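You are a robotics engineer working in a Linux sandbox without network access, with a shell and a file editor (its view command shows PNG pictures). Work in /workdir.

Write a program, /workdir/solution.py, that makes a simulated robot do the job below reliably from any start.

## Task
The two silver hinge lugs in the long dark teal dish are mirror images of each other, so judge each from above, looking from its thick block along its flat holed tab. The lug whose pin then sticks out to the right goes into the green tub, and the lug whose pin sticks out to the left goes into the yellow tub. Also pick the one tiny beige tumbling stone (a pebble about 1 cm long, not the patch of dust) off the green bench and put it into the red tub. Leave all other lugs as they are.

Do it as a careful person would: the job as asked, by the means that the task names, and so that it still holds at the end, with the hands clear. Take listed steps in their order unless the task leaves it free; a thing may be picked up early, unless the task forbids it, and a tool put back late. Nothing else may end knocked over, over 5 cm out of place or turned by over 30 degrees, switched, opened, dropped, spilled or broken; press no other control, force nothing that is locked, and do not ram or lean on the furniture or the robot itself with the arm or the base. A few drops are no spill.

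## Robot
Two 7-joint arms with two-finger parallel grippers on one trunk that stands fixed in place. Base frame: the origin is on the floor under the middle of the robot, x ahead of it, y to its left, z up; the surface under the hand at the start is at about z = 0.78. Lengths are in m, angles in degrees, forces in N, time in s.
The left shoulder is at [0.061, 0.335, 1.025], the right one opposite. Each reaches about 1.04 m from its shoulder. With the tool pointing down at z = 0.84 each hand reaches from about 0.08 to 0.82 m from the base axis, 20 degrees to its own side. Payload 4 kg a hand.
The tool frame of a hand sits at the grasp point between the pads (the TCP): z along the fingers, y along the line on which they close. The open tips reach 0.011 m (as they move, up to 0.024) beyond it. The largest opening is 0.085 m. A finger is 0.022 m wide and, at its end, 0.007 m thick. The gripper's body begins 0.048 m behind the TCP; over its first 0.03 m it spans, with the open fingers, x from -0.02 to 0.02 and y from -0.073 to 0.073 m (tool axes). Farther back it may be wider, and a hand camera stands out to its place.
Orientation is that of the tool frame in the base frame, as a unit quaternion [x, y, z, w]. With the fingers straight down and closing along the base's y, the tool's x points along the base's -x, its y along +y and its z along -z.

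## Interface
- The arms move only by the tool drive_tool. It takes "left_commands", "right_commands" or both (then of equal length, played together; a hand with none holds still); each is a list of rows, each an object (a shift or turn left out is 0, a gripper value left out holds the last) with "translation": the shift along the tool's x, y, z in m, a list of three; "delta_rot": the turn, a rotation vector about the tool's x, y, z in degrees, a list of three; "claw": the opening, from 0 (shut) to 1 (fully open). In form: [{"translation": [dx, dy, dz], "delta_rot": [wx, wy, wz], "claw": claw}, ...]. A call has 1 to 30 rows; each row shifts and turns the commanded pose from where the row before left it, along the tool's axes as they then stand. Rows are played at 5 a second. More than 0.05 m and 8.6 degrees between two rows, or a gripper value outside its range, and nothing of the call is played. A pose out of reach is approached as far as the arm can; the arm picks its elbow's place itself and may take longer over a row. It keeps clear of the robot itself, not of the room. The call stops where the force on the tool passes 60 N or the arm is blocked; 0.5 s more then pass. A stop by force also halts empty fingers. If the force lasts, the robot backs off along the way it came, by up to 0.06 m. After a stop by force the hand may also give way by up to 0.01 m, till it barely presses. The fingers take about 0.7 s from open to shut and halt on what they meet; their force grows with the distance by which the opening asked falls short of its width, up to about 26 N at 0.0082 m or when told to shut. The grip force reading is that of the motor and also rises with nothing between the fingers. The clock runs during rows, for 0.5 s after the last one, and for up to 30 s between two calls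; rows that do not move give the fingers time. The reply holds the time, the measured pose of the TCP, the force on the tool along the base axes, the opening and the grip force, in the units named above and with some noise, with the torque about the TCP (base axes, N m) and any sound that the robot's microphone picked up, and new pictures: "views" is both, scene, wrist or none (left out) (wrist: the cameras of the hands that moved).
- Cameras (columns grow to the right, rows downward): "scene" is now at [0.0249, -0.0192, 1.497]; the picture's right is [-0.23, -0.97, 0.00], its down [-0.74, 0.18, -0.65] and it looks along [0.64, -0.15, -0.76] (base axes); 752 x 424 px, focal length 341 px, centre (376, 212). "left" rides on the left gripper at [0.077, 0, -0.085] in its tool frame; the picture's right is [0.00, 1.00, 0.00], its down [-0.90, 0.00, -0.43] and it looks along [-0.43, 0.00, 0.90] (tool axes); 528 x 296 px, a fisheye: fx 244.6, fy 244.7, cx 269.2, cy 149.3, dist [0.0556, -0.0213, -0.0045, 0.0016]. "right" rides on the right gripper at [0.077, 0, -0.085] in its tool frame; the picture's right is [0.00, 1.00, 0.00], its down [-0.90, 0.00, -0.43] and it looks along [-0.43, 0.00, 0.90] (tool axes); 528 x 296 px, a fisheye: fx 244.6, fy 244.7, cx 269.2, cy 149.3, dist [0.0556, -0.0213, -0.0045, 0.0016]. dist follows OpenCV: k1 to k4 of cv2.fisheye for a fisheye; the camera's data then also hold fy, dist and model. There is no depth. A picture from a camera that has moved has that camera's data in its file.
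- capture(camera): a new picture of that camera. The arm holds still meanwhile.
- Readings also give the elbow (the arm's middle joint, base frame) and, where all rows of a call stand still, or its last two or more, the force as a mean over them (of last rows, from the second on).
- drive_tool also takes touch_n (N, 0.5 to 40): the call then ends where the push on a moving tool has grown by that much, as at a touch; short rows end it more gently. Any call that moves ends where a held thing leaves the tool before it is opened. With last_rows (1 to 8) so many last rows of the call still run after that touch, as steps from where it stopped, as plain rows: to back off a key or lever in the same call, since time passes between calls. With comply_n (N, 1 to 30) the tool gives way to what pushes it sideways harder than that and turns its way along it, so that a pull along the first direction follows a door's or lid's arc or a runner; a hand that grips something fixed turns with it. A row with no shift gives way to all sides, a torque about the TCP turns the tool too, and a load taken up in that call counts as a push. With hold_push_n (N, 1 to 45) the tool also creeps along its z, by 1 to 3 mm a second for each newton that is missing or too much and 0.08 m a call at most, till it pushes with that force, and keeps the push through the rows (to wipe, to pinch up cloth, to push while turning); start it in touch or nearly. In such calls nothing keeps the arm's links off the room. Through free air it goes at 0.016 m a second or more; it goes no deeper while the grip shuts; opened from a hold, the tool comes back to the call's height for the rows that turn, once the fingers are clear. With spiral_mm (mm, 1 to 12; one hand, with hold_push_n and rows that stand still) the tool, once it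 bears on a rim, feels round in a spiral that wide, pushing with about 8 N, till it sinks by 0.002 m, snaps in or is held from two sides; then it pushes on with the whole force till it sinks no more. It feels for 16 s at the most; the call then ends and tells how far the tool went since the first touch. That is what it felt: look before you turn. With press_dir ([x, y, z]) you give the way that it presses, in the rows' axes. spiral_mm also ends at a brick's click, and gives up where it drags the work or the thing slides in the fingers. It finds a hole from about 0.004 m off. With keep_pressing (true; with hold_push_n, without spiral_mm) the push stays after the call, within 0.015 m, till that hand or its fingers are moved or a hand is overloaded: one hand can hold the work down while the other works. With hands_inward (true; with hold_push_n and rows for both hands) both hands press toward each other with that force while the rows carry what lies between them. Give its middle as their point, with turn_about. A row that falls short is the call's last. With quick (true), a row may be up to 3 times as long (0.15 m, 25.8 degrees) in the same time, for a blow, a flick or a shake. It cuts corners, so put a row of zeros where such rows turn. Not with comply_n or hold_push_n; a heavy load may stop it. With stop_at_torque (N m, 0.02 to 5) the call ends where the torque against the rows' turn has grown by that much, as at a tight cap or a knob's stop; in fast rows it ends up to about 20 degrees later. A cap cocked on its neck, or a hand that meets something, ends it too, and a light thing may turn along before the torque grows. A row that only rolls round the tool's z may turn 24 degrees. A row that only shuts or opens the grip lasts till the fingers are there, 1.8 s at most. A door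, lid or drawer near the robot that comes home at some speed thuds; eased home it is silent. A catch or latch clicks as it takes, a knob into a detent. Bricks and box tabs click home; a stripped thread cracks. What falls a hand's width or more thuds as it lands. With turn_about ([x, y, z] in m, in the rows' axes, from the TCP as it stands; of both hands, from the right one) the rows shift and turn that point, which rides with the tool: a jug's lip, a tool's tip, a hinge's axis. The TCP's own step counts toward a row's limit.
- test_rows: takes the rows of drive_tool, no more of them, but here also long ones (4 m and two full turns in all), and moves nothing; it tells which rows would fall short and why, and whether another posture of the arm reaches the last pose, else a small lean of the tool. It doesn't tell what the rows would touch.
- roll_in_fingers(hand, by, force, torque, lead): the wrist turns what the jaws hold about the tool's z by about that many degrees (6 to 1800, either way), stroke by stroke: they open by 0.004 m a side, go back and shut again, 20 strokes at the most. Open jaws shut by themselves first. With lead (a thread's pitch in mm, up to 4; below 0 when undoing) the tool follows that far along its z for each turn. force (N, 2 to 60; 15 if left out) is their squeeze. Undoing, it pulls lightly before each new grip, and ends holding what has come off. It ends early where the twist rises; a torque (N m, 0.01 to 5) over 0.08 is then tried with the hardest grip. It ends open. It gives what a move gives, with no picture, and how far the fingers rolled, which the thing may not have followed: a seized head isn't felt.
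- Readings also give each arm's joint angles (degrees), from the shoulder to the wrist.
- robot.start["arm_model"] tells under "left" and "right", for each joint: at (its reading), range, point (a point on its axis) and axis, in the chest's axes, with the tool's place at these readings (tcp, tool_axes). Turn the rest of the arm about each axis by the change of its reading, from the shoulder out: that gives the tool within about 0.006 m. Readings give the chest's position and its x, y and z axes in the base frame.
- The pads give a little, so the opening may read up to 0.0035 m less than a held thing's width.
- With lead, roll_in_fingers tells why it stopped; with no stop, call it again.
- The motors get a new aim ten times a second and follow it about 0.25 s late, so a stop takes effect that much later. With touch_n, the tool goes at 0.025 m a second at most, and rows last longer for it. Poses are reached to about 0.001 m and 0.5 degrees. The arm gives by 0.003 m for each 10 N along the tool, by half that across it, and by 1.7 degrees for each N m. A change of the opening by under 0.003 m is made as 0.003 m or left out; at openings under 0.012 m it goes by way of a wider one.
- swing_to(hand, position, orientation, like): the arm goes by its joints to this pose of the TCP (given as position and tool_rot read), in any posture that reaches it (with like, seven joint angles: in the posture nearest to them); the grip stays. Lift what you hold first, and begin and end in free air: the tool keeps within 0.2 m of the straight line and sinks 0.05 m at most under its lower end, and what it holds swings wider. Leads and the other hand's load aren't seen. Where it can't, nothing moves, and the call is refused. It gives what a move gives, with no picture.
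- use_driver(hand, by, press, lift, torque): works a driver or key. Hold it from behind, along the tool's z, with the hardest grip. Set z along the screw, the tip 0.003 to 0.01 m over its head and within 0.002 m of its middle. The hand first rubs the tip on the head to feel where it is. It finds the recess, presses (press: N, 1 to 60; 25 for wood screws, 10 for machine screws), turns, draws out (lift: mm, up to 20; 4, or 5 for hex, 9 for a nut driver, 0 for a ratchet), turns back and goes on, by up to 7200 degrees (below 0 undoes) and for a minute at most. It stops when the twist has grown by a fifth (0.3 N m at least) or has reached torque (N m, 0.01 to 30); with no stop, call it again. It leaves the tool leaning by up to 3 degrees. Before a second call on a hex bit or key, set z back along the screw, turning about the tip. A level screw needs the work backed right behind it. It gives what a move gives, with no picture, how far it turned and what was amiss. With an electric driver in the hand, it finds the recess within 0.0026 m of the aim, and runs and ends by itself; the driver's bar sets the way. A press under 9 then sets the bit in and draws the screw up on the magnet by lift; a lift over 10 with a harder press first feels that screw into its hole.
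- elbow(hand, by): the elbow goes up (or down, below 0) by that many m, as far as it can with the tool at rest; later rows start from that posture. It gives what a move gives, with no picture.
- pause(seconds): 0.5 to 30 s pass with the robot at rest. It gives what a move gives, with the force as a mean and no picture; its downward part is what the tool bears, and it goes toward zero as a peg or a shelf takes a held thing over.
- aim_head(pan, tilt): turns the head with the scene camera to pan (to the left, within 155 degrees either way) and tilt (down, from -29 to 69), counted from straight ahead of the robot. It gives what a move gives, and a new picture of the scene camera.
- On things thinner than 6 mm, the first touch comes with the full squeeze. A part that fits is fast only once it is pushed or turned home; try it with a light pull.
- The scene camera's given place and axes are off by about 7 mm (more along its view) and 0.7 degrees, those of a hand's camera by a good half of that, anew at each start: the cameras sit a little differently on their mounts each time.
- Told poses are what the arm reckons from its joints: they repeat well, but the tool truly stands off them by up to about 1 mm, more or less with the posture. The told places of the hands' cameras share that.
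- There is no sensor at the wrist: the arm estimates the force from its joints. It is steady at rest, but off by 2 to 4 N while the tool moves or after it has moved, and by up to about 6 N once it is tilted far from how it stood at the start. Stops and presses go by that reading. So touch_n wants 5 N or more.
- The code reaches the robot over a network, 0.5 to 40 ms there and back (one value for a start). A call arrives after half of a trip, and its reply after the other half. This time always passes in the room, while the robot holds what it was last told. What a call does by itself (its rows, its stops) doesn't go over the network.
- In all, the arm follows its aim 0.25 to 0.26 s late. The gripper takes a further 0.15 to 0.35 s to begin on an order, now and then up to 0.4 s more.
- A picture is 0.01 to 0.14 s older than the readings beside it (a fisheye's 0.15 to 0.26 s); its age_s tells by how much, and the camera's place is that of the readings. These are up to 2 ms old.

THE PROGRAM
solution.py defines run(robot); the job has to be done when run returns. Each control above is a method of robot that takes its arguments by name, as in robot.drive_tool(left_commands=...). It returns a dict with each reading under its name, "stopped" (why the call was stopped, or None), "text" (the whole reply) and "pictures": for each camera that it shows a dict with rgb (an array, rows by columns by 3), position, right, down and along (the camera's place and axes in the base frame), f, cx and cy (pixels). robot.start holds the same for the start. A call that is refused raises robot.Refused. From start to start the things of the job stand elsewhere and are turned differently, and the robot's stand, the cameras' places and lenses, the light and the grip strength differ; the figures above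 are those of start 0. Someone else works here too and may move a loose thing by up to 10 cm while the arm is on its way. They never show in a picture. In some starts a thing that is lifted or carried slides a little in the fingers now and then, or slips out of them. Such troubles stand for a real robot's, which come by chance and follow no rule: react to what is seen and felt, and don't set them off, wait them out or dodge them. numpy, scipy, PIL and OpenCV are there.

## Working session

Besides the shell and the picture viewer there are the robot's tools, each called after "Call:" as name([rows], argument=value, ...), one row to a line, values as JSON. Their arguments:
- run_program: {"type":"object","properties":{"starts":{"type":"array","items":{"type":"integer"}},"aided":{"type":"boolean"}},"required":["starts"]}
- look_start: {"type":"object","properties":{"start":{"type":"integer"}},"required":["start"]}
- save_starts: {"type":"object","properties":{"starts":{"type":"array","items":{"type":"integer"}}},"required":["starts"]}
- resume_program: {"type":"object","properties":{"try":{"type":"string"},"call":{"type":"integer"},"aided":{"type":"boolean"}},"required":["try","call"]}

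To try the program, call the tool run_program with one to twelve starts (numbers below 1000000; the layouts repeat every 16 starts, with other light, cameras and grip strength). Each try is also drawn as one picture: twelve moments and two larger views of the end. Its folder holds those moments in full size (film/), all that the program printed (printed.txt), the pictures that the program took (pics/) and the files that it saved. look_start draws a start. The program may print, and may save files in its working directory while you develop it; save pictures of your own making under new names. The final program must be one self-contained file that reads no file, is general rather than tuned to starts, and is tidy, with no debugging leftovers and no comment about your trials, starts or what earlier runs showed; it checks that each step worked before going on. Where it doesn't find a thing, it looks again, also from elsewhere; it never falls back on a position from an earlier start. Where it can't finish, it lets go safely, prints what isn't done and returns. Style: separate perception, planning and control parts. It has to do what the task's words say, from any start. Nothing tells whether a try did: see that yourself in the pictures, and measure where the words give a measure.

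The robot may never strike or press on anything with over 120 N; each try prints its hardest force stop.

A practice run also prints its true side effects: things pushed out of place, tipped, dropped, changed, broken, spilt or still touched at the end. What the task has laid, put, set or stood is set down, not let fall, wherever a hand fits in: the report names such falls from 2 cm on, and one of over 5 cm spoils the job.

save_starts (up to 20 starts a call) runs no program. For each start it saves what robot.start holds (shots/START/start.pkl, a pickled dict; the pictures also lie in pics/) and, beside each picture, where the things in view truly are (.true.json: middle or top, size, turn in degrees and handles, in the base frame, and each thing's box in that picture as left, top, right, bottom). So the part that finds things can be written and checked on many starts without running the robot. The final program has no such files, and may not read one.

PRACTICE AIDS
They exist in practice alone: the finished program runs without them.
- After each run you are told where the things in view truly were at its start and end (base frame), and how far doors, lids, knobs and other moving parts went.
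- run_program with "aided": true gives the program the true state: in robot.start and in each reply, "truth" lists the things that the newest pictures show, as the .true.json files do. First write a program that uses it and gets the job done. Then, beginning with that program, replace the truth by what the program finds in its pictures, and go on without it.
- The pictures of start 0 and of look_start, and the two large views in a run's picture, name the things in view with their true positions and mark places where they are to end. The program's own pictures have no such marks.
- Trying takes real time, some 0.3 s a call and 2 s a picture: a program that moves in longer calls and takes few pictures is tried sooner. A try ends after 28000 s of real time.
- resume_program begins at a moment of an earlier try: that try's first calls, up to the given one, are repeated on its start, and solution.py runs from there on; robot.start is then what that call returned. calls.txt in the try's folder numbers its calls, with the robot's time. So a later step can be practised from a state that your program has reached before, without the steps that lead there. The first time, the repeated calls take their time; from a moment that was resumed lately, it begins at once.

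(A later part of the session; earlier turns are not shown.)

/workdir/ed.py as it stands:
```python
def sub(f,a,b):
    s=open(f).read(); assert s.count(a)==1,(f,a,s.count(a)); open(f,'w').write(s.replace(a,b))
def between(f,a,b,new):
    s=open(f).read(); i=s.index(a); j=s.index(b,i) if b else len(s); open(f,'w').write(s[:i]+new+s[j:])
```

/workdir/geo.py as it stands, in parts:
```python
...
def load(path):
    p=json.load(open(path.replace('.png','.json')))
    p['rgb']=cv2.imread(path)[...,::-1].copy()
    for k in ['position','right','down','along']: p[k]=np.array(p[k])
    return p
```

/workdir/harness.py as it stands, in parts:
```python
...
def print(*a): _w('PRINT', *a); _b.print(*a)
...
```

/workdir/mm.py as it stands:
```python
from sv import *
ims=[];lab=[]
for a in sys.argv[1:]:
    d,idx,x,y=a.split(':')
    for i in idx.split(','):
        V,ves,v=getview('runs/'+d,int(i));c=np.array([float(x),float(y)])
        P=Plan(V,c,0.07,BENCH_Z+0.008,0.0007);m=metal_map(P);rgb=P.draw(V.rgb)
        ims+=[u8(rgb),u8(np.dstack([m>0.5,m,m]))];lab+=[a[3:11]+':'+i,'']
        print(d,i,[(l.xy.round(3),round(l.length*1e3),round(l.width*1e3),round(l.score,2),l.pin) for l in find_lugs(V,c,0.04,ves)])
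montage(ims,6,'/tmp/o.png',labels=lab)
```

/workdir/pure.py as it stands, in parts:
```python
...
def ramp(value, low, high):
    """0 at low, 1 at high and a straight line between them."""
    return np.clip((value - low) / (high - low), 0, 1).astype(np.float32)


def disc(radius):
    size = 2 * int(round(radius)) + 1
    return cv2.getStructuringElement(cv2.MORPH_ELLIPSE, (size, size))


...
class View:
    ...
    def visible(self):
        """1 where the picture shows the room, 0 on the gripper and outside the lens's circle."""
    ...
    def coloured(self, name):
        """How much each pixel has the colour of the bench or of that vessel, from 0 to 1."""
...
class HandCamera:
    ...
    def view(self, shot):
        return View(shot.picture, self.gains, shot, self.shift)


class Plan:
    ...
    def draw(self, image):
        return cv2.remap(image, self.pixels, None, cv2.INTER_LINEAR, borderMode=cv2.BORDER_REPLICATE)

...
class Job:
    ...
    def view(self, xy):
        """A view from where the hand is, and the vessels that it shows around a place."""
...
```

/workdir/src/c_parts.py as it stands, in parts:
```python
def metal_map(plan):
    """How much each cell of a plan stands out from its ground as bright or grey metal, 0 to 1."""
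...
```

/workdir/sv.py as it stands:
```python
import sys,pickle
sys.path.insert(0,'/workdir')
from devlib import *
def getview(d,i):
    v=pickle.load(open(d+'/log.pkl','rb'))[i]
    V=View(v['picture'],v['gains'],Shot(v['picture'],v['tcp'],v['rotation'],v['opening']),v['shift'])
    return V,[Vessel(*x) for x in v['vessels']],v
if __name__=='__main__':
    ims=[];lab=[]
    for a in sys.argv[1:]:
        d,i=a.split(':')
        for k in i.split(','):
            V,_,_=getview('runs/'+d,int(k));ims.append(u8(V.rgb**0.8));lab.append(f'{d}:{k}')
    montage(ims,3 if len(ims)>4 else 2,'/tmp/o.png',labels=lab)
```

```bash
cd /workdir; cat > wh.py <<'E'
import sys,pickle,numpy as np
for a in sys.argv[1:]:
    d,name=a.split(':');L=pickle.load(open('runs/'+d+'/log.pkl','rb'));last=None;o=[]
    name={'m':'mirrored hinge lug','s':'tumbling stone','h':'hinge lug'}[name]
    for i,v in enumerate(L):
        for t in v['truth']:
            if t['name']==name and (name[0]=='t' or t['centre'][1]<-0.1) and (last is None or np.linalg.norm(np.subtract(t['centre'],last))>0.002):
                last=t['centre'];o.append(f"{i}:{last} tilt{t['tilt']}")
    print(a,' '.join(o[:8]))
E
python wh.py 015_start32:m 015_start35:m 015_start32:s; for s in 32 35; do grep -A2 'FORCED' runs/015_start$s/out.txt | grep -c . ; grep -A4 'FORCED' runs/015_start$s/out.txt | grep VIEW | cut -c1-40; done; n=$(grep -n 'FORCED DROP' runs/015_start32/out.txt | sed -n 3p | cut -d: -f1); sed -n "$n,\$p" runs/015_start32/out.txt | grep -v '  drive' | cut -c1-140
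```

```text
015_start32:m 0:[0.615, -0.38, 0.792] tilt0 12:[0.812, -0.369, 0.786] tilt143
015_start35:m 0:[0.615, -0.28, 0.792] tilt0 49:[0.717, -0.322, 0.786] tilt143
015_start32:s 53:[0.606, 0.272, 0.783] tilt0 55:[0.596, 0.106, 0.787] tilt61 56:[0.581, 0.119, 0.863] tilt61 57:[0.575, 0.12, 0.787] tilt61
11
11
FORCED DROP 3
PRINT the stone: it slipped out of the fingers
VIEW 54 [0.582 0.158] yaw 0 lean 0 red (0.573 0.121) 90 f0.83 d5
   found stone (0.5950 0.1065 0.784) yaw 95 11x7 s1.00 None
VIEW 55 [0.595 0.106] yaw 0 lean 0 red (0.576 0.120) 91 f0.89 d3
   found stone (0.5955 0.1057 0.784) yaw 96 10x7 s1.00 None
   plan_grasps 252 best [0.5916 0.1063 0.8081] yaw -9 [0. 0.] open 0.022 cost 2.00 clear 0.010
   felt 0.0002
   plan_set_downs 84 best [0.5757 0.1197 0.8081] yaw -8 [ 0. -0.]
VIEW 56 [0.576 0.12 ] yaw -8 lean 0 red (0.570 0.121) 90 f0.90 d5
   plan_set_downs 84 best [0.5704 0.121  0.8081] yaw -8 [ 0. -0.]
   felt 0.0010
VIEW 57 [0.57  0.121] yaw -8 lean 0 red (0.572 0.120) 89 f0.88 d4
   found stone (0.5748 0.1206 0.784) yaw 99 9x6 s1.00 None
PRINT Done: the lug with its pin to the right into the green tub
PRINT NOT DONE: the lug with its pin to the left into the yellow tub
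PRINT Done: the stone into the red tub
```

```bash
cd /workdir; for d in runs/015_start{32,36,39,41,42,46,47} runs/010_start{32,35,44,46}; do echo $d; awk '/FORCED/{f=1} f&&/VIEW/{v++} f&&/found [ls]/&&v>=1{print "   ",$2,$3,$4,$5,$6; f=0; v=0}' $d/out.txt | tr '\n' ';'; echo; done; python sv.py 015_start32:12,13 015_start35:49,50
```

```text
runs/015_start32
    lug (0.6087 -0.3138 0.784) yaw;    lug (0.6230 -0.5072 0.780) yaw;    stone (0.5950 0.1065 0.784) yaw;
runs/015_start36
    lug (0.5599 -0.3225 0.784) yaw;    lug (0.5733 -0.4552 0.780) yaw;    stone (0.6191 0.2062 0.780) yaw;
runs/015_start39
    lug (0.6109 -0.2712 0.784) yaw;    lug (0.6019 -0.4691 0.780) yaw;    stone (0.6951 0.3692 0.780) yaw;
runs/015_start41
    lug (0.5541 -0.1400 0.784) yaw;    lug (0.5542 -0.1386 0.784) yaw;    stone (0.6579 0.4726 0.780) yaw;
runs/015_start42
    lug (0.6147 -0.3279 0.784) yaw;    lug (0.6250 -0.3504 0.784) yaw;    stone (0.6770 0.2972 0.780) yaw;
runs/015_start46
    lug (0.6141 -0.3302 0.784) yaw;    lug (0.6076 -0.3270 0.784) yaw;    stone (0.7273 0.3181 0.780) yaw;
runs/015_start47
    lug (0.6100 -0.3205 0.784) yaw;    lug (0.6128 -0.3289 0.784) yaw;    stone (0.6628 0.2821 0.780) yaw;
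runs/010_start32
    lug (0.6090 -0.3740 0.784) yaw;    lug (0.6265 -0.5114 0.780) yaw;    stone (0.6161 0.2734 0.780) yaw;
runs/010_start35
    lug (0.7466 -0.1094 0.784) yaw;    lug (0.5996 -0.2819 0.784) yaw;    stone (0.5700 0.4045 0.780) yaw;
runs/010_start44
    lug (0.6090 -0.2635 0.784) yaw;    lug (0.6030 -0.3470 0.784) yaw;    stone (0.6861 0.2944 0.780) yaw;
runs/010_start46
    lug (0.6098 -0.3211 0.784) yaw;    lug (0.6748 -0.3068 0.780) yaw;    stone (0.5847 0.2524 0.780) yaw;
```

View /tmp/o.png

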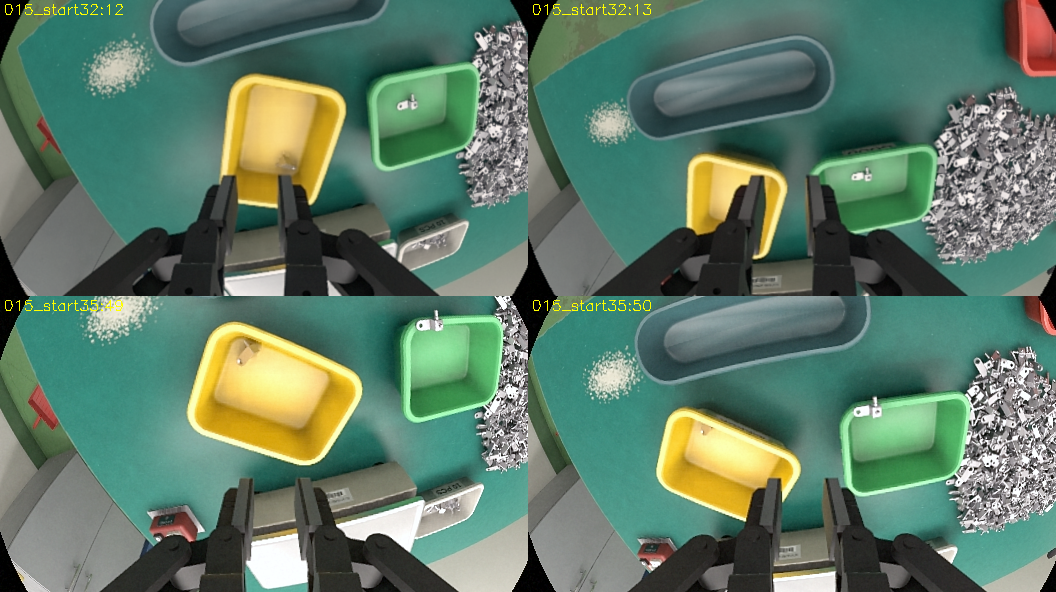

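```bash
cd /workdir; grep -B2 'plan_grasps 0' runs/015_start46/out.txt | head -2 | cut -c1-150; grep -B2 'plan_grasps 0' runs/015_start41/out.txt | head -2| cut -c1-150; a=$(grep -B2 'plan_grasps 0' runs/015_start46/out.txt | head -1 | cut -d' ' -f2); b=$(grep -B2 'plan_grasps 0' runs/015_start41/out.txt | head -1 | cut -d' ' -f2); python sv.py 015_start46:$a 015_start41:$b
```

```text
VIEW 21 [0.727 0.318] yaw 30 lean 3 
   found stone (0.7277 0.3202 0.780) yaw 154 11x8 s1.00 None
VIEW 5 [ 0.554 -0.14 ] yaw 0 lean 0 dis (0.558 -0.235) 91 f0.90 d7
   found lug (0.5555 -0.1409 0.784) yaw -171 30x17 s0.70 None
```

View /tmp/o.png

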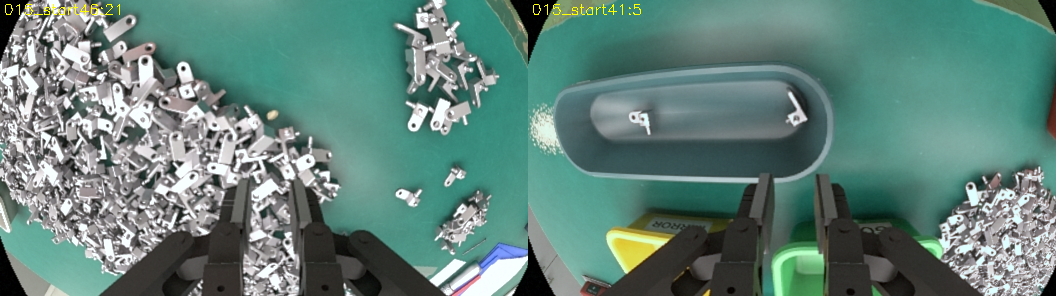

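```bash
cd /workdir; python - <<'E'
from ed import *
between('src/c_parts.py','def metal_map','def blobs','''def metal_map(plan):
    """How much each cell of a plan stands out from its ground as metal, from 0 to 1."""
    rgb = plan.draw(plan.view.rgb)
    rgb[~plan.visible] = np.median(rgb[plan.visible], axis=0) if plan.visible.any() else 0
    smooth = cv2.GaussianBlur(rgb, (0, 0), 0.0005 / plan.cell)
    white, chroma = smooth.min(axis=2), np.ptp(smooth, axis=2)
    saturation = chroma / (white + chroma + 0.01)
    ground = disc(0.010 / plan.cell)
    ground_white = cv2.morphologyEx(white, cv2.MORPH_OPEN, ground)
    ground_saturation, ground_chroma = (cv2.morphologyEx(grid, cv2.MORPH_CLOSE, ground)
                                        for grid in (saturation, chroma))
    bright = ramp(white - ground_white, 0.06, 0.30) * ramp(saturation, 0.45, 0.3)
    grey = ramp(ground_saturation - saturation, 0.10, 0.35) * ramp(saturation, 0.25, 0.12)
    mirroring = ramp(chroma / (ground_chroma + 0.01), 0.8, 0.6) * ramp(ground_chroma, 0.3, 0.4)     # in a tub
    return np.max([bright, grey, mirroring], axis=0) * (1 - plan.draw(plan.view.coloured("dish"))) * plan.visible


''')
E
python mm.py 015_start32:12,14,16:0.812:-0.369 015_start35:49,51,53:0.717:-0.322  015_start42:22,24:0.785:-0.366 010_start35:4,5:0.7466:-0.1094 010_start32:4,5:0.705:-0.248
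```

```text
015_start32 12 []
015_start32 14 []
015_start32 16 []
015_start35 49 []
015_start35 51 []
015_start35 53 []
015_start42 22 [(array([ 0.785, -0.366]), 34, 22, 0.95, 'left')]
015_start42 24 [(array([ 0.778, -0.361]), 34, 22, 0.92, 'left')]
010_start35 4 [(array([ 0.748, -0.109]), 31, 17, 0.68, None)]
010_start35 5 []
010_start32 4 [(array([ 0.708, -0.256]), 26, 18, 0.62, None)]
010_start32 5 [(array([ 0.709, -0.254]), 27, 18, 0.65, None)]
```

View /tmp/o.png

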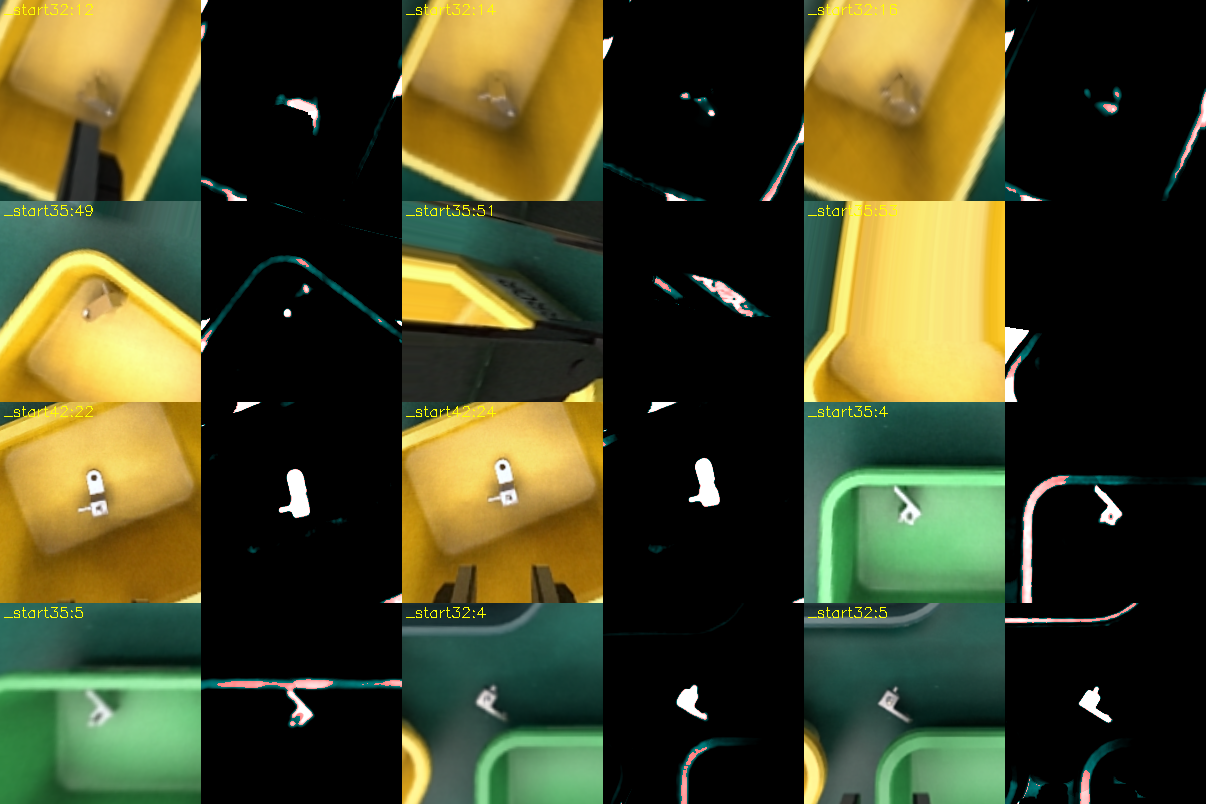

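```bash
cd /workdir && ls && wc -l src/* && cat build.sh && cat src/a_head.py src/b_view.py
```

```text
__pycache__
build.sh
col.py
devlib.py
ed.py
ev.py
explore1.py
explore2.py
feas.py
feas2.py
geo.py
harness.py
init.py
lg.py
mm.py
mont.py
pics
pure.py
runs
shots
solution.py
src
st.py
start0
sv.py
t1.py
t2.py
t3.py
t_cal.py
wh.py
x_drop.py
  156 src/a_head.py
  252 src/b_view.py
  191 src/c_parts.py
  276 src/d_plan.py
  166 src/e_control.py
  259 src/f_job.py
 1300 total
#!/bin/bash
cd /workdir
cat src/[a-z]_*.py > pure.py
if [ "$1" = pure ]; then cp pure.py solution.py; else python - "$1" <<'P'
import sys
h=open('harness.py').read()
if sys.argv[1]: h=h.replace('#EXTRA',open(sys.argv[1]).read())
open('solution.py','w').write(open('pure.py').read()+h)
P
fi
python -m py_compile solution.py && wc -l pure.py
"""Sort the two hinge lugs in the dish by the side of their pin, and bin the tumbling stone.

The file has five parts: the shapes of the things, perception (pictures to places),
planning (places to hand poses), control (hand poses to robot calls) and the job itself.
Lengths are in metres and angles in degrees; places are in the base frame.
"""
from contextlib import suppress
from dataclasses import dataclass, field, replace
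from functools import cached_property, lru_cache
from itertools import islice, product

import cv2
import numpy as np
from scipy import ndimage, optimize
from scipy.spatial.transform import Rotation

# ======================================================================================
# Shapes
# ======================================================================================

BENCH_Z = 0.78
FULL_OPENING = 0.085
PAD_HALF_WIDTH = 0.011
PAD_THICKNESS = 0.007

# A lug, measured from the middle of its block: "along" runs down the tab, "across" to its left.
BLOCK_HALF, BLOCK_HEIGHT = 0.0055, 0.011
TAB_END, TAB_HEIGHT, HOLE_AT = 0.0225, 0.003, 0.0172
PIN_END, PIN_HEIGHT = 0.0155, 0.007


def unit(angle):
    """The level direction that lies this far to the left of the base's x."""
    return np.array([np.cos(np.radians(angle)), np.sin(np.radians(angle))])


def turned(xy, angle):
    """Level vectors turned to the left by the angle."""
    return xy[..., :1] * unit(angle) + xy[..., 1:2] * unit(angle + 90)


def at_height(xy, z):
    xy = np.asarray(xy, float)
    return np.concatenate([xy, np.broadcast_to(z, xy.shape[:-1])[..., None]], axis=-1)


def wrapped(angle, period=360):
    return (angle + period / 2) % period - period / 2


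@dataclass(frozen=True)
class VesselShape:
    """An open vessel with sloping walls; sections are (length, width, corner radius)."""
    rim: tuple
    floor: tuple
    height: float
    wall: float
    floor_height: float = 0.004


TUB = VesselShape(rim=(0.156, 0.117, 0.026), floor=(0.118, 0.080, 0.008), height=0.055, wall=0.005)
DISH = VesselShape(rim=(0.243, 0.082, 0.039), floor=(0.212, 0.049, 0.023), height=0.045, wall=0.004)
VESSEL_SHAPES = {"dish": DISH, "green tub": TUB, "yellow tub": TUB, "red tub": TUB}


@dataclass(frozen=True, eq=False)
class Vessel:
    name: str
    xy: np.ndarray
    yaw: float
    fit: float = 1.0            # how well its outline fitted the picture, from 0 to 1
    doubt: float = 0.0          # how far off its place may be

    @property
    def shape(self):
        return VESSEL_SHAPES[self.name]

    @property
    def floor_z(self):
        return BENCH_Z + self.shape.floor_height

    @property
    def rim_z(self):
        return BENCH_Z + self.shape.height

    def outside(self, xy, level=1.0):
        """Signed distance from the outer wall at a level from 0 (foot) to 1 (rim)."""
        shape = self.shape
        foot = np.add(shape.floor, (2 * shape.wall, 2 * shape.wall, shape.wall))
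        length, width, corner = (low + level * (high - low) for low, high in zip(foot, shape.rim))
        local = np.abs(turned(np.asarray(xy) - self.xy, -self.yaw))
        along = local[..., 0] - length / 2 + corner
        across = local[..., 1] - width / 2 + corner
        return (np.hypot(np.maximum(along, 0), np.maximum(across, 0))
                + np.minimum(np.maximum(along, across), 0) - corner)

    def holds(self, xy):
        return bool(self.outside(xy, 0.0) < 0)

    def wall_height(self, xy):
        """The height of the sloping wall over each place; 0 on the floor and beside the vessel."""
        from_foot, from_rim = self.outside(xy, 0.0), self.outside(xy)
        level = np.clip((from_foot + self.shape.wall) / (from_foot - from_rim), 0, 1)
        return np.where(from_rim < 0.003, level * self.shape.height, 0.0)


@dataclass(frozen=True, eq=False)
class Part:
    """A lug or the stone, lying on a floor at height z."""
    kind: str
    xy: np.ndarray
    z: float
    yaw: float                  # of the long side; of an upright lug, from block to tab
    length: float
    width: float
    score: float = 0.0          # how well it fitted an upright lug or a stone, from 0 to 1
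    pin: str = None             # "left" or "right" for an upright lug, whose xy is its block

    @property
    def middle(self):
        to_pin = {"left": 1, "right": -1, None: 0}[self.pin]
        return self.xy + turned(np.array([0.007 * abs(to_pin), 0.004 * to_pin]), self.yaw)


def tip_reach(opening):
    """How far the finger tips stand beyond the TCP: they swing on a link as they shut."""
    return np.sqrt(0.0575 ** 2 - (opening / 2 - 0.0057) ** 2) - 0.0332


def gripper_solids(opening):
    """The fingers and their links as stacks of rectangles (x from, x to, y from, y to, z)."""
    inner, tip = opening / 2, tip_reach(opening)
    pad, half = inner + PAD_THICKNESS, PAD_HALF_WIDTH
    finger = [
        [(-half, half, inner, pad, tip), (-half, half, inner, pad, tip - 0.038)],
        [(-0.009, 0.009, pad, pad + 0.007, tip - 0.006), (-0.010, 0.010, pad, pad + 0.008, tip - 0.040)],
        [(-0.014, 0.014, inner, pad + 0.012, tip - 0.040), (-0.018, 0.018, inner, pad + 0.027, tip - 0.046),
         (-0.019, 0.019, 0.0, max(0.066, pad + 0.025), -0.068)],
    ]
    mirrored = [[(x0, x1, -y1, -y0, z) for x0, x1, y0, y1, z in solid] for solid in finger]
    body = [(-0.012, 0.012, -0.025, 0.025, -0.048), (-0.016, 0.016, -0.045, 0.045, -0.084)]
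    return finger + mirrored + [body]


def surface_points(solid, spacing):
    """Points over the sides of a stack of rectangles."""
    points = []
    for low, high in zip(solid, solid[1:]):
        for x0, x1, y0, y1, z in np.linspace(low, high, int(abs(high[4] - low[4]) / spacing) + 2):
            xs = np.linspace(x0, x1, int((x1 - x0) / spacing) + 2)
            ys = np.linspace(y0, y1, int((y1 - y0) / spacing) + 2)
            points += [(x, y, z) for x in xs for y in (y0, y1)]
            points += [(x, y, z) for x in (x0, x1) for y in ys[1:-1]]
    return np.array(points)


# ======================================================================================
# Perception
# ======================================================================================

CLOSE_RADIUS = 0.15             # a search within less than this is a close look, not a survey


def ramp(value, low, high):
    """0 at low, 1 at high and a straight line between them."""
    return np.clip((value - low) / (high - low), 0, 1).astype(np.float32)


def disc(radius):
    size = 2 * int(round(radius)) + 1
    return cv2.getStructuringElement(cv2.MORPH_ELLIPSE, (size, size))


def bilinear(image, pixels):
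    """The values of a one-channel image at (column, row) places."""
    return ndimage.map_coordinates(image, [pixels[..., 1], pixels[..., 0]], order=1, mode="nearest")


def to_pixels(picture, rays):
    """Pixels of directions given in the camera's own axes."""
    x, y, z = np.moveaxis(rays, -1, 0)
    if picture.get("model") == "fisheye":
        radius = np.maximum(np.hypot(x, y), 1e-9)
        angle = np.arctan2(radius, z)
        scale = angle * np.polyval([*picture["dist"][::-1], 1], angle ** 2) / radius
    else:
        scale = 1 / np.maximum(z, 1e-6)
    return np.stack([picture["cx"] + picture["f"] * x * scale,
                     picture["cy"] + picture.get("fy", picture["f"]) * y * scale], axis=-1)


def camera_axes(picture):
    return np.array([picture["right"], picture["down"], picture["along"]], float)


def white_balance(picture):
    """Channel gains that make the pale things in the picture grey, starting from the palest."""
    rgb = cv2.GaussianBlur(np.asarray(picture["rgb"], np.float32), (0, 0), 1.5).reshape(-1, 3)
    rgb = rgb[rgb.max(axis=1) < 245]
    grey = rgb[rgb.min(axis=1) >= np.percentile(rgb.min(axis=1), 96)]
    gains = np.median(grey[:, 1:2] / grey, axis=0)
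    for limit in (0.12, 0.08):
        balanced = rgb * gains
        grey = rgb[(balanced.min(axis=1) > 70) & (np.ptp(balanced, axis=1) < limit * balanced.max(axis=1))]
        if len(grey) > 200:
            gains = np.median(grey[:, 1:2] / grey, axis=0)
    return gains


@dataclass(frozen=True, eq=False)
class Shot:
    """A picture of a hand's camera, with the state of that hand."""
    picture: dict
    tcp: np.ndarray
    rotation: np.ndarray
    opening: float

    @property
    def axes(self):
        """The camera's axes in the tool frame."""
        return camera_axes(self.picture) @ self.rotation

    @property
    def told_mount(self):
        return (np.asarray(self.picture["position"]) - self.tcp) @ self.rotation


def fingertip_outline(opening):
    """Points on the outline of both open pads, each with a step along that outline and one inward."""
    inner, half, tip = opening / 2 - 0.0005, 0.0098, tip_reach(opening)
    x_step, y_step, z_step = 0.001 * np.eye(3)
    outline = [((half, inner + y, tip), y_step, -z_step) for y in np.linspace(0.0015, 0.006, 6)]
    outline += [((half, inner + 0.008, tip - back), z_step, -y_step) for back in np.linspace(0.001, 0.005, 6)]
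    outline += [((x, inner, tip), x_step, y_step) for x in np.linspace(-0.006, 0.007, 8)]
    outline += [((-half, inner, tip - back), z_step, y_step) for back in np.linspace(0.008, 0.03, 8)]
    outline = np.array(outline)
    return np.moveaxis(np.concatenate([outline, outline * (1, -1, 1)]), 1, 0)


def calibrate_mount(shot):
    """How far the camera sits from its told place, by the dark open fingers, and the misfit in pixels."""
    brightness = cv2.GaussianBlur(np.asarray(shot.picture["rgb"], np.float32).mean(axis=2), (0, 0), 0.6)
    edge, along, inward = fingertip_outline(shot.opening)
    told = shot.told_mount

    def pixels(points, shift):
        return to_pixels(shot.picture, (points - told - shift[..., None, :] / 1000) @ shot.axes.T)

    none = np.zeros(3)
    tangent = pixels(edge + along, none) - pixels(edge, none)
    normal = tangent[:, ::-1] * (1, -1) / np.linalg.norm(tangent, axis=1, keepdims=True)
    normal *= np.sign(np.sum(normal * (pixels(edge, none) - pixels(edge + inward, none)), axis=1, keepdims=True))

    shifts = np.array(list(product(range(-12, 13), range(-12, 13), range(-18, 19))), float)
    places = pixels(edge, shifts)
    inside, outside = bilinear(brightness, places - 2 * normal), bilinear(brightness, places + 2 * normal)
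    shift = shifts[np.argmax(((outside - inside) / (outside + inside + 10)).mean(axis=1))]

    across = np.linspace(-3, 3, 25)
    for _ in range(3):
        places = pixels(edge, shift)
        profiles = bilinear(brightness, places[:, None] + across[:, None] * normal[:, None])
        rise = np.maximum(np.gradient(profiles, axis=1), 0) ** 2 + 1e-6
        seen = places + normal * (rise @ across / rise.sum(axis=1))[:, None]
        result = optimize.least_squares(lambda shift: np.sum((pixels(edge, shift) - seen) * normal, axis=1),
                                        shift, loss="soft_l1", f_scale=0.3)
        shift = result.x
    return shift / 1000, float(np.abs(result.fun).mean())


class View:
    """A colour-balanced picture with its camera's place, and what in it is hidden."""

    def __init__(self, picture, gains, shot=None, shift=None):
        self.picture, self.shot, self.shift = picture, shot, shift
        self.rgb = np.asarray(picture["rgb"], np.float32) * gains / np.float32(255)
        self.axes = camera_axes(picture)
        self.position = np.asarray(picture["position"]) + (shot.rotation @ shift if shot else 0)

    def project(self, points):
        return to_pixels(self.picture, (points - self.position) @ self.axes.T)

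    def slid(self, points, z):
        """Where the sight lines through the points meet the level z."""
        rays = points - self.position
        return self.position[:2] + rays[..., :2] * (z - self.position[2]) / rays[..., 2:]

    @cached_property
    def visible(self):
        """1 where the picture shows the room, 0 on the gripper and outside the lens's circle."""
        visible = (cv2.blur(self.rgb.max(axis=2), (5, 5)) > 0.03).astype(np.uint8)
        for solid in gripper_solids(self.shot.opening) if self.shot else ():
            rays = surface_points(solid, 0.02) - self.shot.told_mount - self.shift
            pixels = to_pixels(self.picture, rays @ self.shot.axes.T)
            cv2.fillConvexPoly(visible, cv2.convexHull(np.round(pixels).astype(np.int32)), 0)
        return cv2.erode(visible, disc(3)).astype(np.float32)

    @cached_property
    def hsv(self):
        return cv2.cvtColor(cv2.GaussianBlur(self.rgb, (0, 0), 1.0), cv2.COLOR_RGB2HSV)

    @cached_property
    def bench_hsv(self):
        hue, saturation, _ = np.moveaxis(self.hsv, -1, 0)
        bench = self.hsv[(np.abs(hue - 167) < 14) & (saturation > 0.3) & (self.visible > 0)]
        return np.median(bench, axis=0) if len(bench) > 500 else np.array([168.0, 0.45, 0.5])

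    def coloured(self, name):
        """How much each pixel has the colour of the bench or of that vessel, from 0 to 1."""
        hue, saturation, value = np.moveaxis(self.hsv, -1, 0)
        bench_hue, _, bench_value = self.bench_hsv
        middle, spread, least = {
            "bench": (bench_hue, 14, 0.07), "dish": (bench_hue + 22, 13, 0.14),
            "green tub": (133, 16, 0.16), "yellow tub": (42, 14, 0.25), "red tub": (3, 14, 0.25),
        }[name]
        match = (ramp(np.abs(wrapped(hue - middle)), spread + 3, spread - 3)
                 * ramp(saturation, 0.7 * least, 1.3 * least))
        return match * ramp(value / bench_value, 1.55, 1.3) if name == "dish" else match


class HandCamera:
    """Turns the shots of one hand into views, with its colour cast and mounting error taken out."""

    def __init__(self, shot):
        self.gains = white_balance(shot.picture)
        self.shift, self.misfit = np.zeros(3), np.inf
        self.calibrate(shot)

    @property
    def calibrated(self):
        return self.misfit < 0.8

    def calibrate(self, shot):
        if shot.opening > FULL_OPENING - 0.005:
            shift, misfit = calibrate_mount(shot)
            if misfit < self.misfit:
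                self.shift, self.misfit = shift, misfit

    def view(self, shot):
        return View(shot.picture, self.gains, shot, self.shift)


class Plan:
    """A view redrawn as seen from straight above, true for things at the level z."""

    def __init__(self, view, centre, half_size, z, cell):
        self.view, self.z, self.cell = view, z, cell
        self.corner = np.asarray(centre) - half_size
        counts = np.round(2 * np.broadcast_to(half_size, 2) / cell).astype(int) + 1
        self.xy = self.corner + cell * np.moveaxis(np.indices(counts), 0, -1)
        self.pixels = view.project(at_height(self.xy, z)).astype(np.float32)
        self.visible = cv2.remap(view.visible, self.pixels, None, cv2.INTER_LINEAR) > 0.99

    def draw(self, image):
        return cv2.remap(image, self.pixels, None, cv2.INTER_LINEAR, borderMode=cv2.BORDER_REPLICATE)

    def read(self, grid, xy):
        return bilinear(grid, ((xy - self.corner) / self.cell)[..., ::-1])


def silhouette_distance(view, vessel, xy):
    """Signed distance from the vessel's outline in a plan of that view at the rim's level."""
    points = at_height(xy, vessel.rim_z)
    return np.min([vessel.outside(view.slid(points, BENCH_Z + level * vessel.shape.height), level)
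                   for level in (0.1, 0.5, 1.0)], axis=0)


def find_vessel(view, name, centre, half_size):
    """The vessel whose outline best fits its colour within this part of the bench, or None."""
    vessel = Vessel(name, np.zeros(2), 0.0)
    margin = vessel.shape.rim[0] / 2 + 0.03
    colour = view.coloured(name)

    coarse = Plan(view, centre, np.add(half_size, margin), vessel.rim_z, 0.005)
    evidence = (2 * coarse.draw(colour) - 1) * coarse.visible
    span = int(margin / coarse.cell)
    stencil_xy = coarse.cell * (np.moveaxis(np.indices((2 * span + 1,) * 2), 0, -1) - span)
    matches = []
    for yaw in range(0, 180, 10):
        distance = replace(vessel, yaw=yaw).outside(stencil_xy)
        stencil = (distance < 0).astype(np.float32) - ((distance > 0) & (distance < 0.025))
        match = cv2.matchTemplate(evidence, stencil.astype(np.float32), cv2.TM_CCORR)
        row, column = np.unravel_index(np.argmax(match), match.shape)
        matches.append((match[row, column], yaw, coarse.xy[row + span, column + span]))
    _, yaw, xy = max(matches, key=lambda match: match[0])

    fine = Plan(view, xy, margin, vessel.rim_z, 0.002)
    near = fine.visible & (np.abs(replace(vessel, xy=xy, yaw=yaw).outside(fine.xy) - 0.003) < 0.022)
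    places, seen = fine.xy[near], fine.draw(colour)[near]
    if seen.sum() < 300:
        return None

    def moved(change):
        return replace(vessel, xy=xy + change[:2] / 1000, yaw=yaw + change[2])

    def expected(change):
        return 0.5 - 0.5 * np.tanh(silhouette_distance(view, moved(change), places) / 0.002)

    change = optimize.least_squares(lambda change: expected(change) - seen, np.zeros(3), max_nfev=25).x
    model = expected(change)
    overlap = np.minimum(model, seen).sum() / np.maximum(model, seen).sum()
    in_sight = fine.visible[moved(change).outside(fine.xy) < 0].mean()
    fit = float(overlap * min(1.0, in_sight / 0.6))
    slant = np.linalg.norm(xy - view.position[:2]) / (view.position[2] - BENCH_Z)
    doubt = 0.003 + 0.012 * slant ** 2 + 0.06 * max(0.0, 0.85 - fit) + (0.0 if view.shot else 0.03)
    return replace(moved(change), fit=fit, doubt=doubt) if fit > 0.4 else None
```

```bash
cd /workdir && cat src/c_parts.py
```

```text
def metal_map(plan):
    """How much each cell of a plan stands out from its ground as metal, from 0 to 1."""
    rgb = plan.draw(plan.view.rgb)
    rgb[~plan.visible] = np.median(rgb[plan.visible], axis=0) if plan.visible.any() else 0
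    smooth = cv2.GaussianBlur(rgb, (0, 0), 0.0005 / plan.cell)
    white, chroma = smooth.min(axis=2), np.ptp(smooth, axis=2)
    saturation = chroma / (white + chroma + 0.01)
    ground = disc(0.010 / plan.cell)
    ground_white = cv2.morphologyEx(white, cv2.MORPH_OPEN, ground)
    ground_saturation, ground_chroma = (cv2.morphologyEx(grid, cv2.MORPH_CLOSE, ground)
                                        for grid in (saturation, chroma))
    bright = ramp(white - ground_white, 0.06, 0.30) * ramp(saturation, 0.45, 0.3)
    grey = ramp(ground_saturation - saturation, 0.10, 0.35) * ramp(saturation, 0.25, 0.12)
    mirroring = ramp(chroma / (ground_chroma + 0.01), 0.8, 0.6) * ramp(ground_chroma, 0.3, 0.4)     # in a tub
    return np.max([bright, grey, mirroring], axis=0) * (1 - plan.draw(plan.view.coloured("dish"))) * plan.visible


def blobs(plan, mask):
    """For each patch of the mask: its cells, middle, the yaw of its long side, length and width."""
    _, labels, stats, _ = cv2.connectedComponentsWithStats(mask.astype(np.uint8))
    for index in 1 + np.flatnonzero(stats[1:, cv2.CC_STAT_AREA] * plan.cell ** 2 > 8e-6):
        cells = labels == index
        xy = plan.xy[cells]
        long_side = np.linalg.eigh(np.cov(xy.T))[1][:, 1]
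        yaw = np.degrees(np.arctan2(long_side[1], long_side[0]))
        local = turned(xy, -yaw)
        length, width = np.ptp(local, axis=0) + plan.cell
        yield cells, turned(local.min(axis=0) + local.max(axis=0), yaw) / 2, yaw, length, width


def lug_template(pin):
    """Points of an upright lug's top faces (weight above 0) and of the ground just beside them."""
    side = 1 if pin == "left" else -1
    half, gap = BLOCK_HALF, BLOCK_HALF + 0.002
    inner = (-0.004, 0.0, 0.004)
    stretch = np.linspace(gap + 0.002, PIN_END - 0.001, 4)
    tab = np.linspace(0.010, TAB_END - half, 4)
    round_end = [(TAB_END - half, 0) + radius * unit(angle)
                 for radius in (0.004, gap) for angle in range(-60, 61, 30)]
    points = [(along, across, BLOCK_HEIGHT, 1) for along in inner for across in inner if along or across]
    points += [(along, across, TAB_HEIGHT, 1) for along in tab for across in (-0.004, 0.004)]
    points += [(*xy, TAB_HEIGHT, 1) for xy in round_end[:5]]
    points += [(0, side * across, PIN_HEIGHT, 2) for across in stretch]
    points += [(*xy, TAB_HEIGHT, -1) for xy in round_end[5:]]
    points += [(HOLE_AT, 0, TAB_HEIGHT, -3)]
    points += [(-gap, across, BLOCK_HEIGHT / 2, -1) for across in inner]
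    points += [(along, across, TAB_HEIGHT, -1) for along in tab for across in (-gap, gap)]
    points += [(along, side * across, PIN_HEIGHT, -1) for along in (-0.004, 0.004) for across in stretch]
    points += [(0, -side * across, PIN_HEIGHT, -2) for across in stretch]
    points = np.array(points)
    return points[:, :2], points[:, 2], points[:, 3]


def fit_upright_lug(view, xy, z, pin):
    """The best (score, block's place, yaw) of an upright lug with that pin near xy."""
    outline, heights, weights = lug_template(pin)
    white = cv2.GaussianBlur(view.rgb.min(axis=2), (0, 0), 0.5)
    share = np.abs(weights) / np.abs(weights).sum()
    wanted = np.sign(weights) - share @ np.sign(weights)

    def best_of(middles, yaws):
        places = np.array([middles[:, None] + turned(outline - (0.008, 0), yaw) for yaw in yaws])
        seen = bilinear(white, view.project(at_height(places, z + heights)))
        seen -= (seen @ share)[..., None]
        match = (seen * wanted) @ share / np.sqrt((seen ** 2 @ share + 1e-4) * (wanted ** 2 @ share))
        turn, place = np.unravel_index(np.argmax(match), match.shape)
        return float(match[turn, place]), middles[place], yaws[turn]

    steps = np.array(list(product(range(-5, 6), repeat=2)))
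    _, middle, yaw = best_of(xy + 0.0012 * steps, np.arange(0, 360, 8.0))
    score, middle, yaw = best_of(middle + 0.0003 * steps, yaw + np.arange(-8, 8.1, 1.0))
    return score, middle - 0.008 * unit(yaw), wrapped(yaw)


def floor_under(xy, vessels):
    return next((vessel.floor_z for vessel in vessels if vessel.holds(xy)), BENCH_Z)


def find_lugs(view, centre, radius, vessels):
    """The single lugs within a radius; an upright one gets the side of its pin."""
    plan = Plan(view, centre, radius + 0.03, BENCH_Z + 0.008, 0.0007)
    metal = metal_map(plan)
    mask = cv2.morphologyEx((metal > 0.5).astype(np.uint8), cv2.MORPH_CLOSE, disc(0.002 / plan.cell))
    saturation = plan.draw(view.hsv[..., 1])
    least_area = 80e-6 if radius < CLOSE_RADIUS else 45e-6      # a survey may show only part of a lug
    lugs = []
    for cells, xy, yaw, length, width in blobs(plan, mask):
        if not (least_area < cells.sum() * plan.cell ** 2 < 700e-6 and length < 0.042 and width > 0.006
                and np.linalg.norm(xy - centre) < radius and np.percentile(saturation[cells], 30) < 0.16):
            continue
        z = floor_under(xy, vessels)
        xy = view.slid(at_height(xy, plan.z), z + 0.005)
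        lug = Part("lug", xy, z, yaw, length, width)
        fits = {pin: fit_upright_lug(view, xy, z, pin) for pin in ("left", "right")}
        pin, other = sorted(fits, key=lambda side: -fits[side][0])
        score, block, tab_yaw = fits[pin]
        if score > 0.72 and score > fits[other][0] + 0.08:
            lug = replace(lug, xy=block, yaw=tab_yaw, pin=pin)
        lugs.append(replace(lug, score=score))
    return lugs


def find_stones(view, centre, radius, vessels):
    """Lone beige lumps of a pebble's size within a radius, the likeliest first."""
    plan = Plan(view, centre, radius + 0.03, BENCH_Z + 0.004, 0.0007 if radius < CLOSE_RADIUS else 0.001)
    red, green, blue = np.moveaxis(cv2.GaussianBlur(plan.draw(view.rgb), (0, 0), 0.0007 / plan.cell), -1, 0)
    beige = np.minimum(red, green) - blue
    lift = beige - cv2.morphologyEx(beige, cv2.MORPH_OPEN, disc(0.008 / plan.cell))
    mask = (beige > 0.03) & (lift > 0.03) & (green > 0.62 * red) & (blue > 0.4 * green) & plan.visible
    plain = plan.draw(np.maximum(view.coloured("bench"), view.coloured("red tub"))) > 0.5
    stones = []
    for cells, xy, yaw, length, width in blobs(plan, mask):
        if not (0.004 < length < 0.016 and 0.003 < width and np.linalg.norm(xy - centre) < radius):
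            continue
        distance = np.linalg.norm(plan.xy - xy, axis=-1)
        around = (distance > 0.009) & (distance < 0.03) & plan.visible
        ring = around & (distance < 0.016)
        if (ring & plain).sum() < 20:
            continue
        own, ground = np.percentile(green[cells], 75), np.percentile(green[ring & plain], 75)
        _, patches = cv2.connectedComponents((cells | (green > (own + ground) / 2)).astype(np.uint8))
        spread = distance[patches == patches[cells][0]].max()
        tint = np.percentile(beige[cells] / green[cells], 75)
        score = float(ramp(tint, 0.04, 0.13) * ramp(tint, 0.33, 0.26)       # beige, neither grey nor yellow
                      * ramp(own / ground, 1.1, 1.4) * ramp(length, 0.004, 0.007)
                      * ramp(spread, 0.012, 0.008)                          # no glint on something larger
                      * ramp(plain[ring].mean(), 0.3, 0.6)
                      * ramp(mask[around].sum() / cells.sum(), 0.9, 0.4))   # no speck among specks of dust
        if score > (0.55 if radius < CLOSE_RADIUS else 0.3):
            z = floor_under(xy, vessels)
            stones.append(Part("stone", view.slid(at_height(xy, plan.z), z + 0.004), z, yaw, length, width, score))
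    return sorted(stones, key=lambda stone: -stone.score)


def find_clutter(view, centre, radius, vessels):
    """Points on whatever pale or metal things lie loose on the bench or in a vessel."""
    plan = Plan(view, centre, radius, BENCH_Z + 0.008, 0.001)
    metal = cv2.morphologyEx((metal_map(plan) > 0.5).astype(np.uint8), cv2.MORPH_OPEN, disc(1))
    xy = plan.xy[::2, ::2][metal[::2, ::2] > 0]
    for vessel in vessels:
        at_rim = view.slid(at_height(xy, plan.z), vessel.rim_z)
        on_floor = (vessel.outside(xy, 0.0) < 0) & (vessel.outside(at_rim) < -0.012)
        xy = xy[on_floor | (silhouette_distance(view, vessel, at_rim) > 0.005 + vessel.doubt / 2)]
    return xy


class Bench:
    """What is known of the bench: where the vessels stand and where other parts lie."""

    def __init__(self, views):
        self.by_name = {}
        self.others = np.empty((0, 2))
        for name in VESSEL_SHAPES:
            seen = list(filter(None, (find_vessel(view, name, (0.65, 0.0), (0.3, 0.7)) for view in views)))
            if seen:
                self.by_name[name] = min(seen, key=lambda vessel: vessel.doubt)

    @property
    def vessels(self):
        return list(self.by_name.values())

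    def note_vessel(self, view, name, centre, half_size):
        """Look for a vessel and keep the sighting if it is better than the last or shows a move."""
        seen, known = find_vessel(view, name, centre, half_size), self.by_name.get(name)
        if seen is None:
            return None
        moved = known and seen.fit > 0.6 and np.linalg.norm(seen.xy - known.xy) > seen.doubt + known.doubt
        if not known or moved or seen.doubt < known.doubt + 0.003:
            self.by_name[name] = seen
        return seen

    def note_vessels(self, view, centre):
        """Bring the vessels around a place up to date; returns those seen, by name."""
        seen = {}
        for name in VESSEL_SHAPES:
            known = self.by_name.get(name)
            if known is None or np.linalg.norm(known.xy - centre) < 0.26:
                seen[name] = self.note_vessel(view, name, known.xy if known else centre, 0.14)
        return seen

    def note_others(self, view, centre):
        """Remember the parts that lie on the open bench, so as not to take them for a fallen lug."""
        xy = find_clutter(view, centre, 0.25, self.vessels)
        for vessel in self.vessels:
            xy = xy[vessel.outside(xy) > 0]
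        self.others = np.concatenate([self.others, xy])

    def is_other(self, part):
        return part.z == BENCH_Z and np.sum(np.linalg.norm(self.others - part.xy, axis=1) < 0.010) > 5
```

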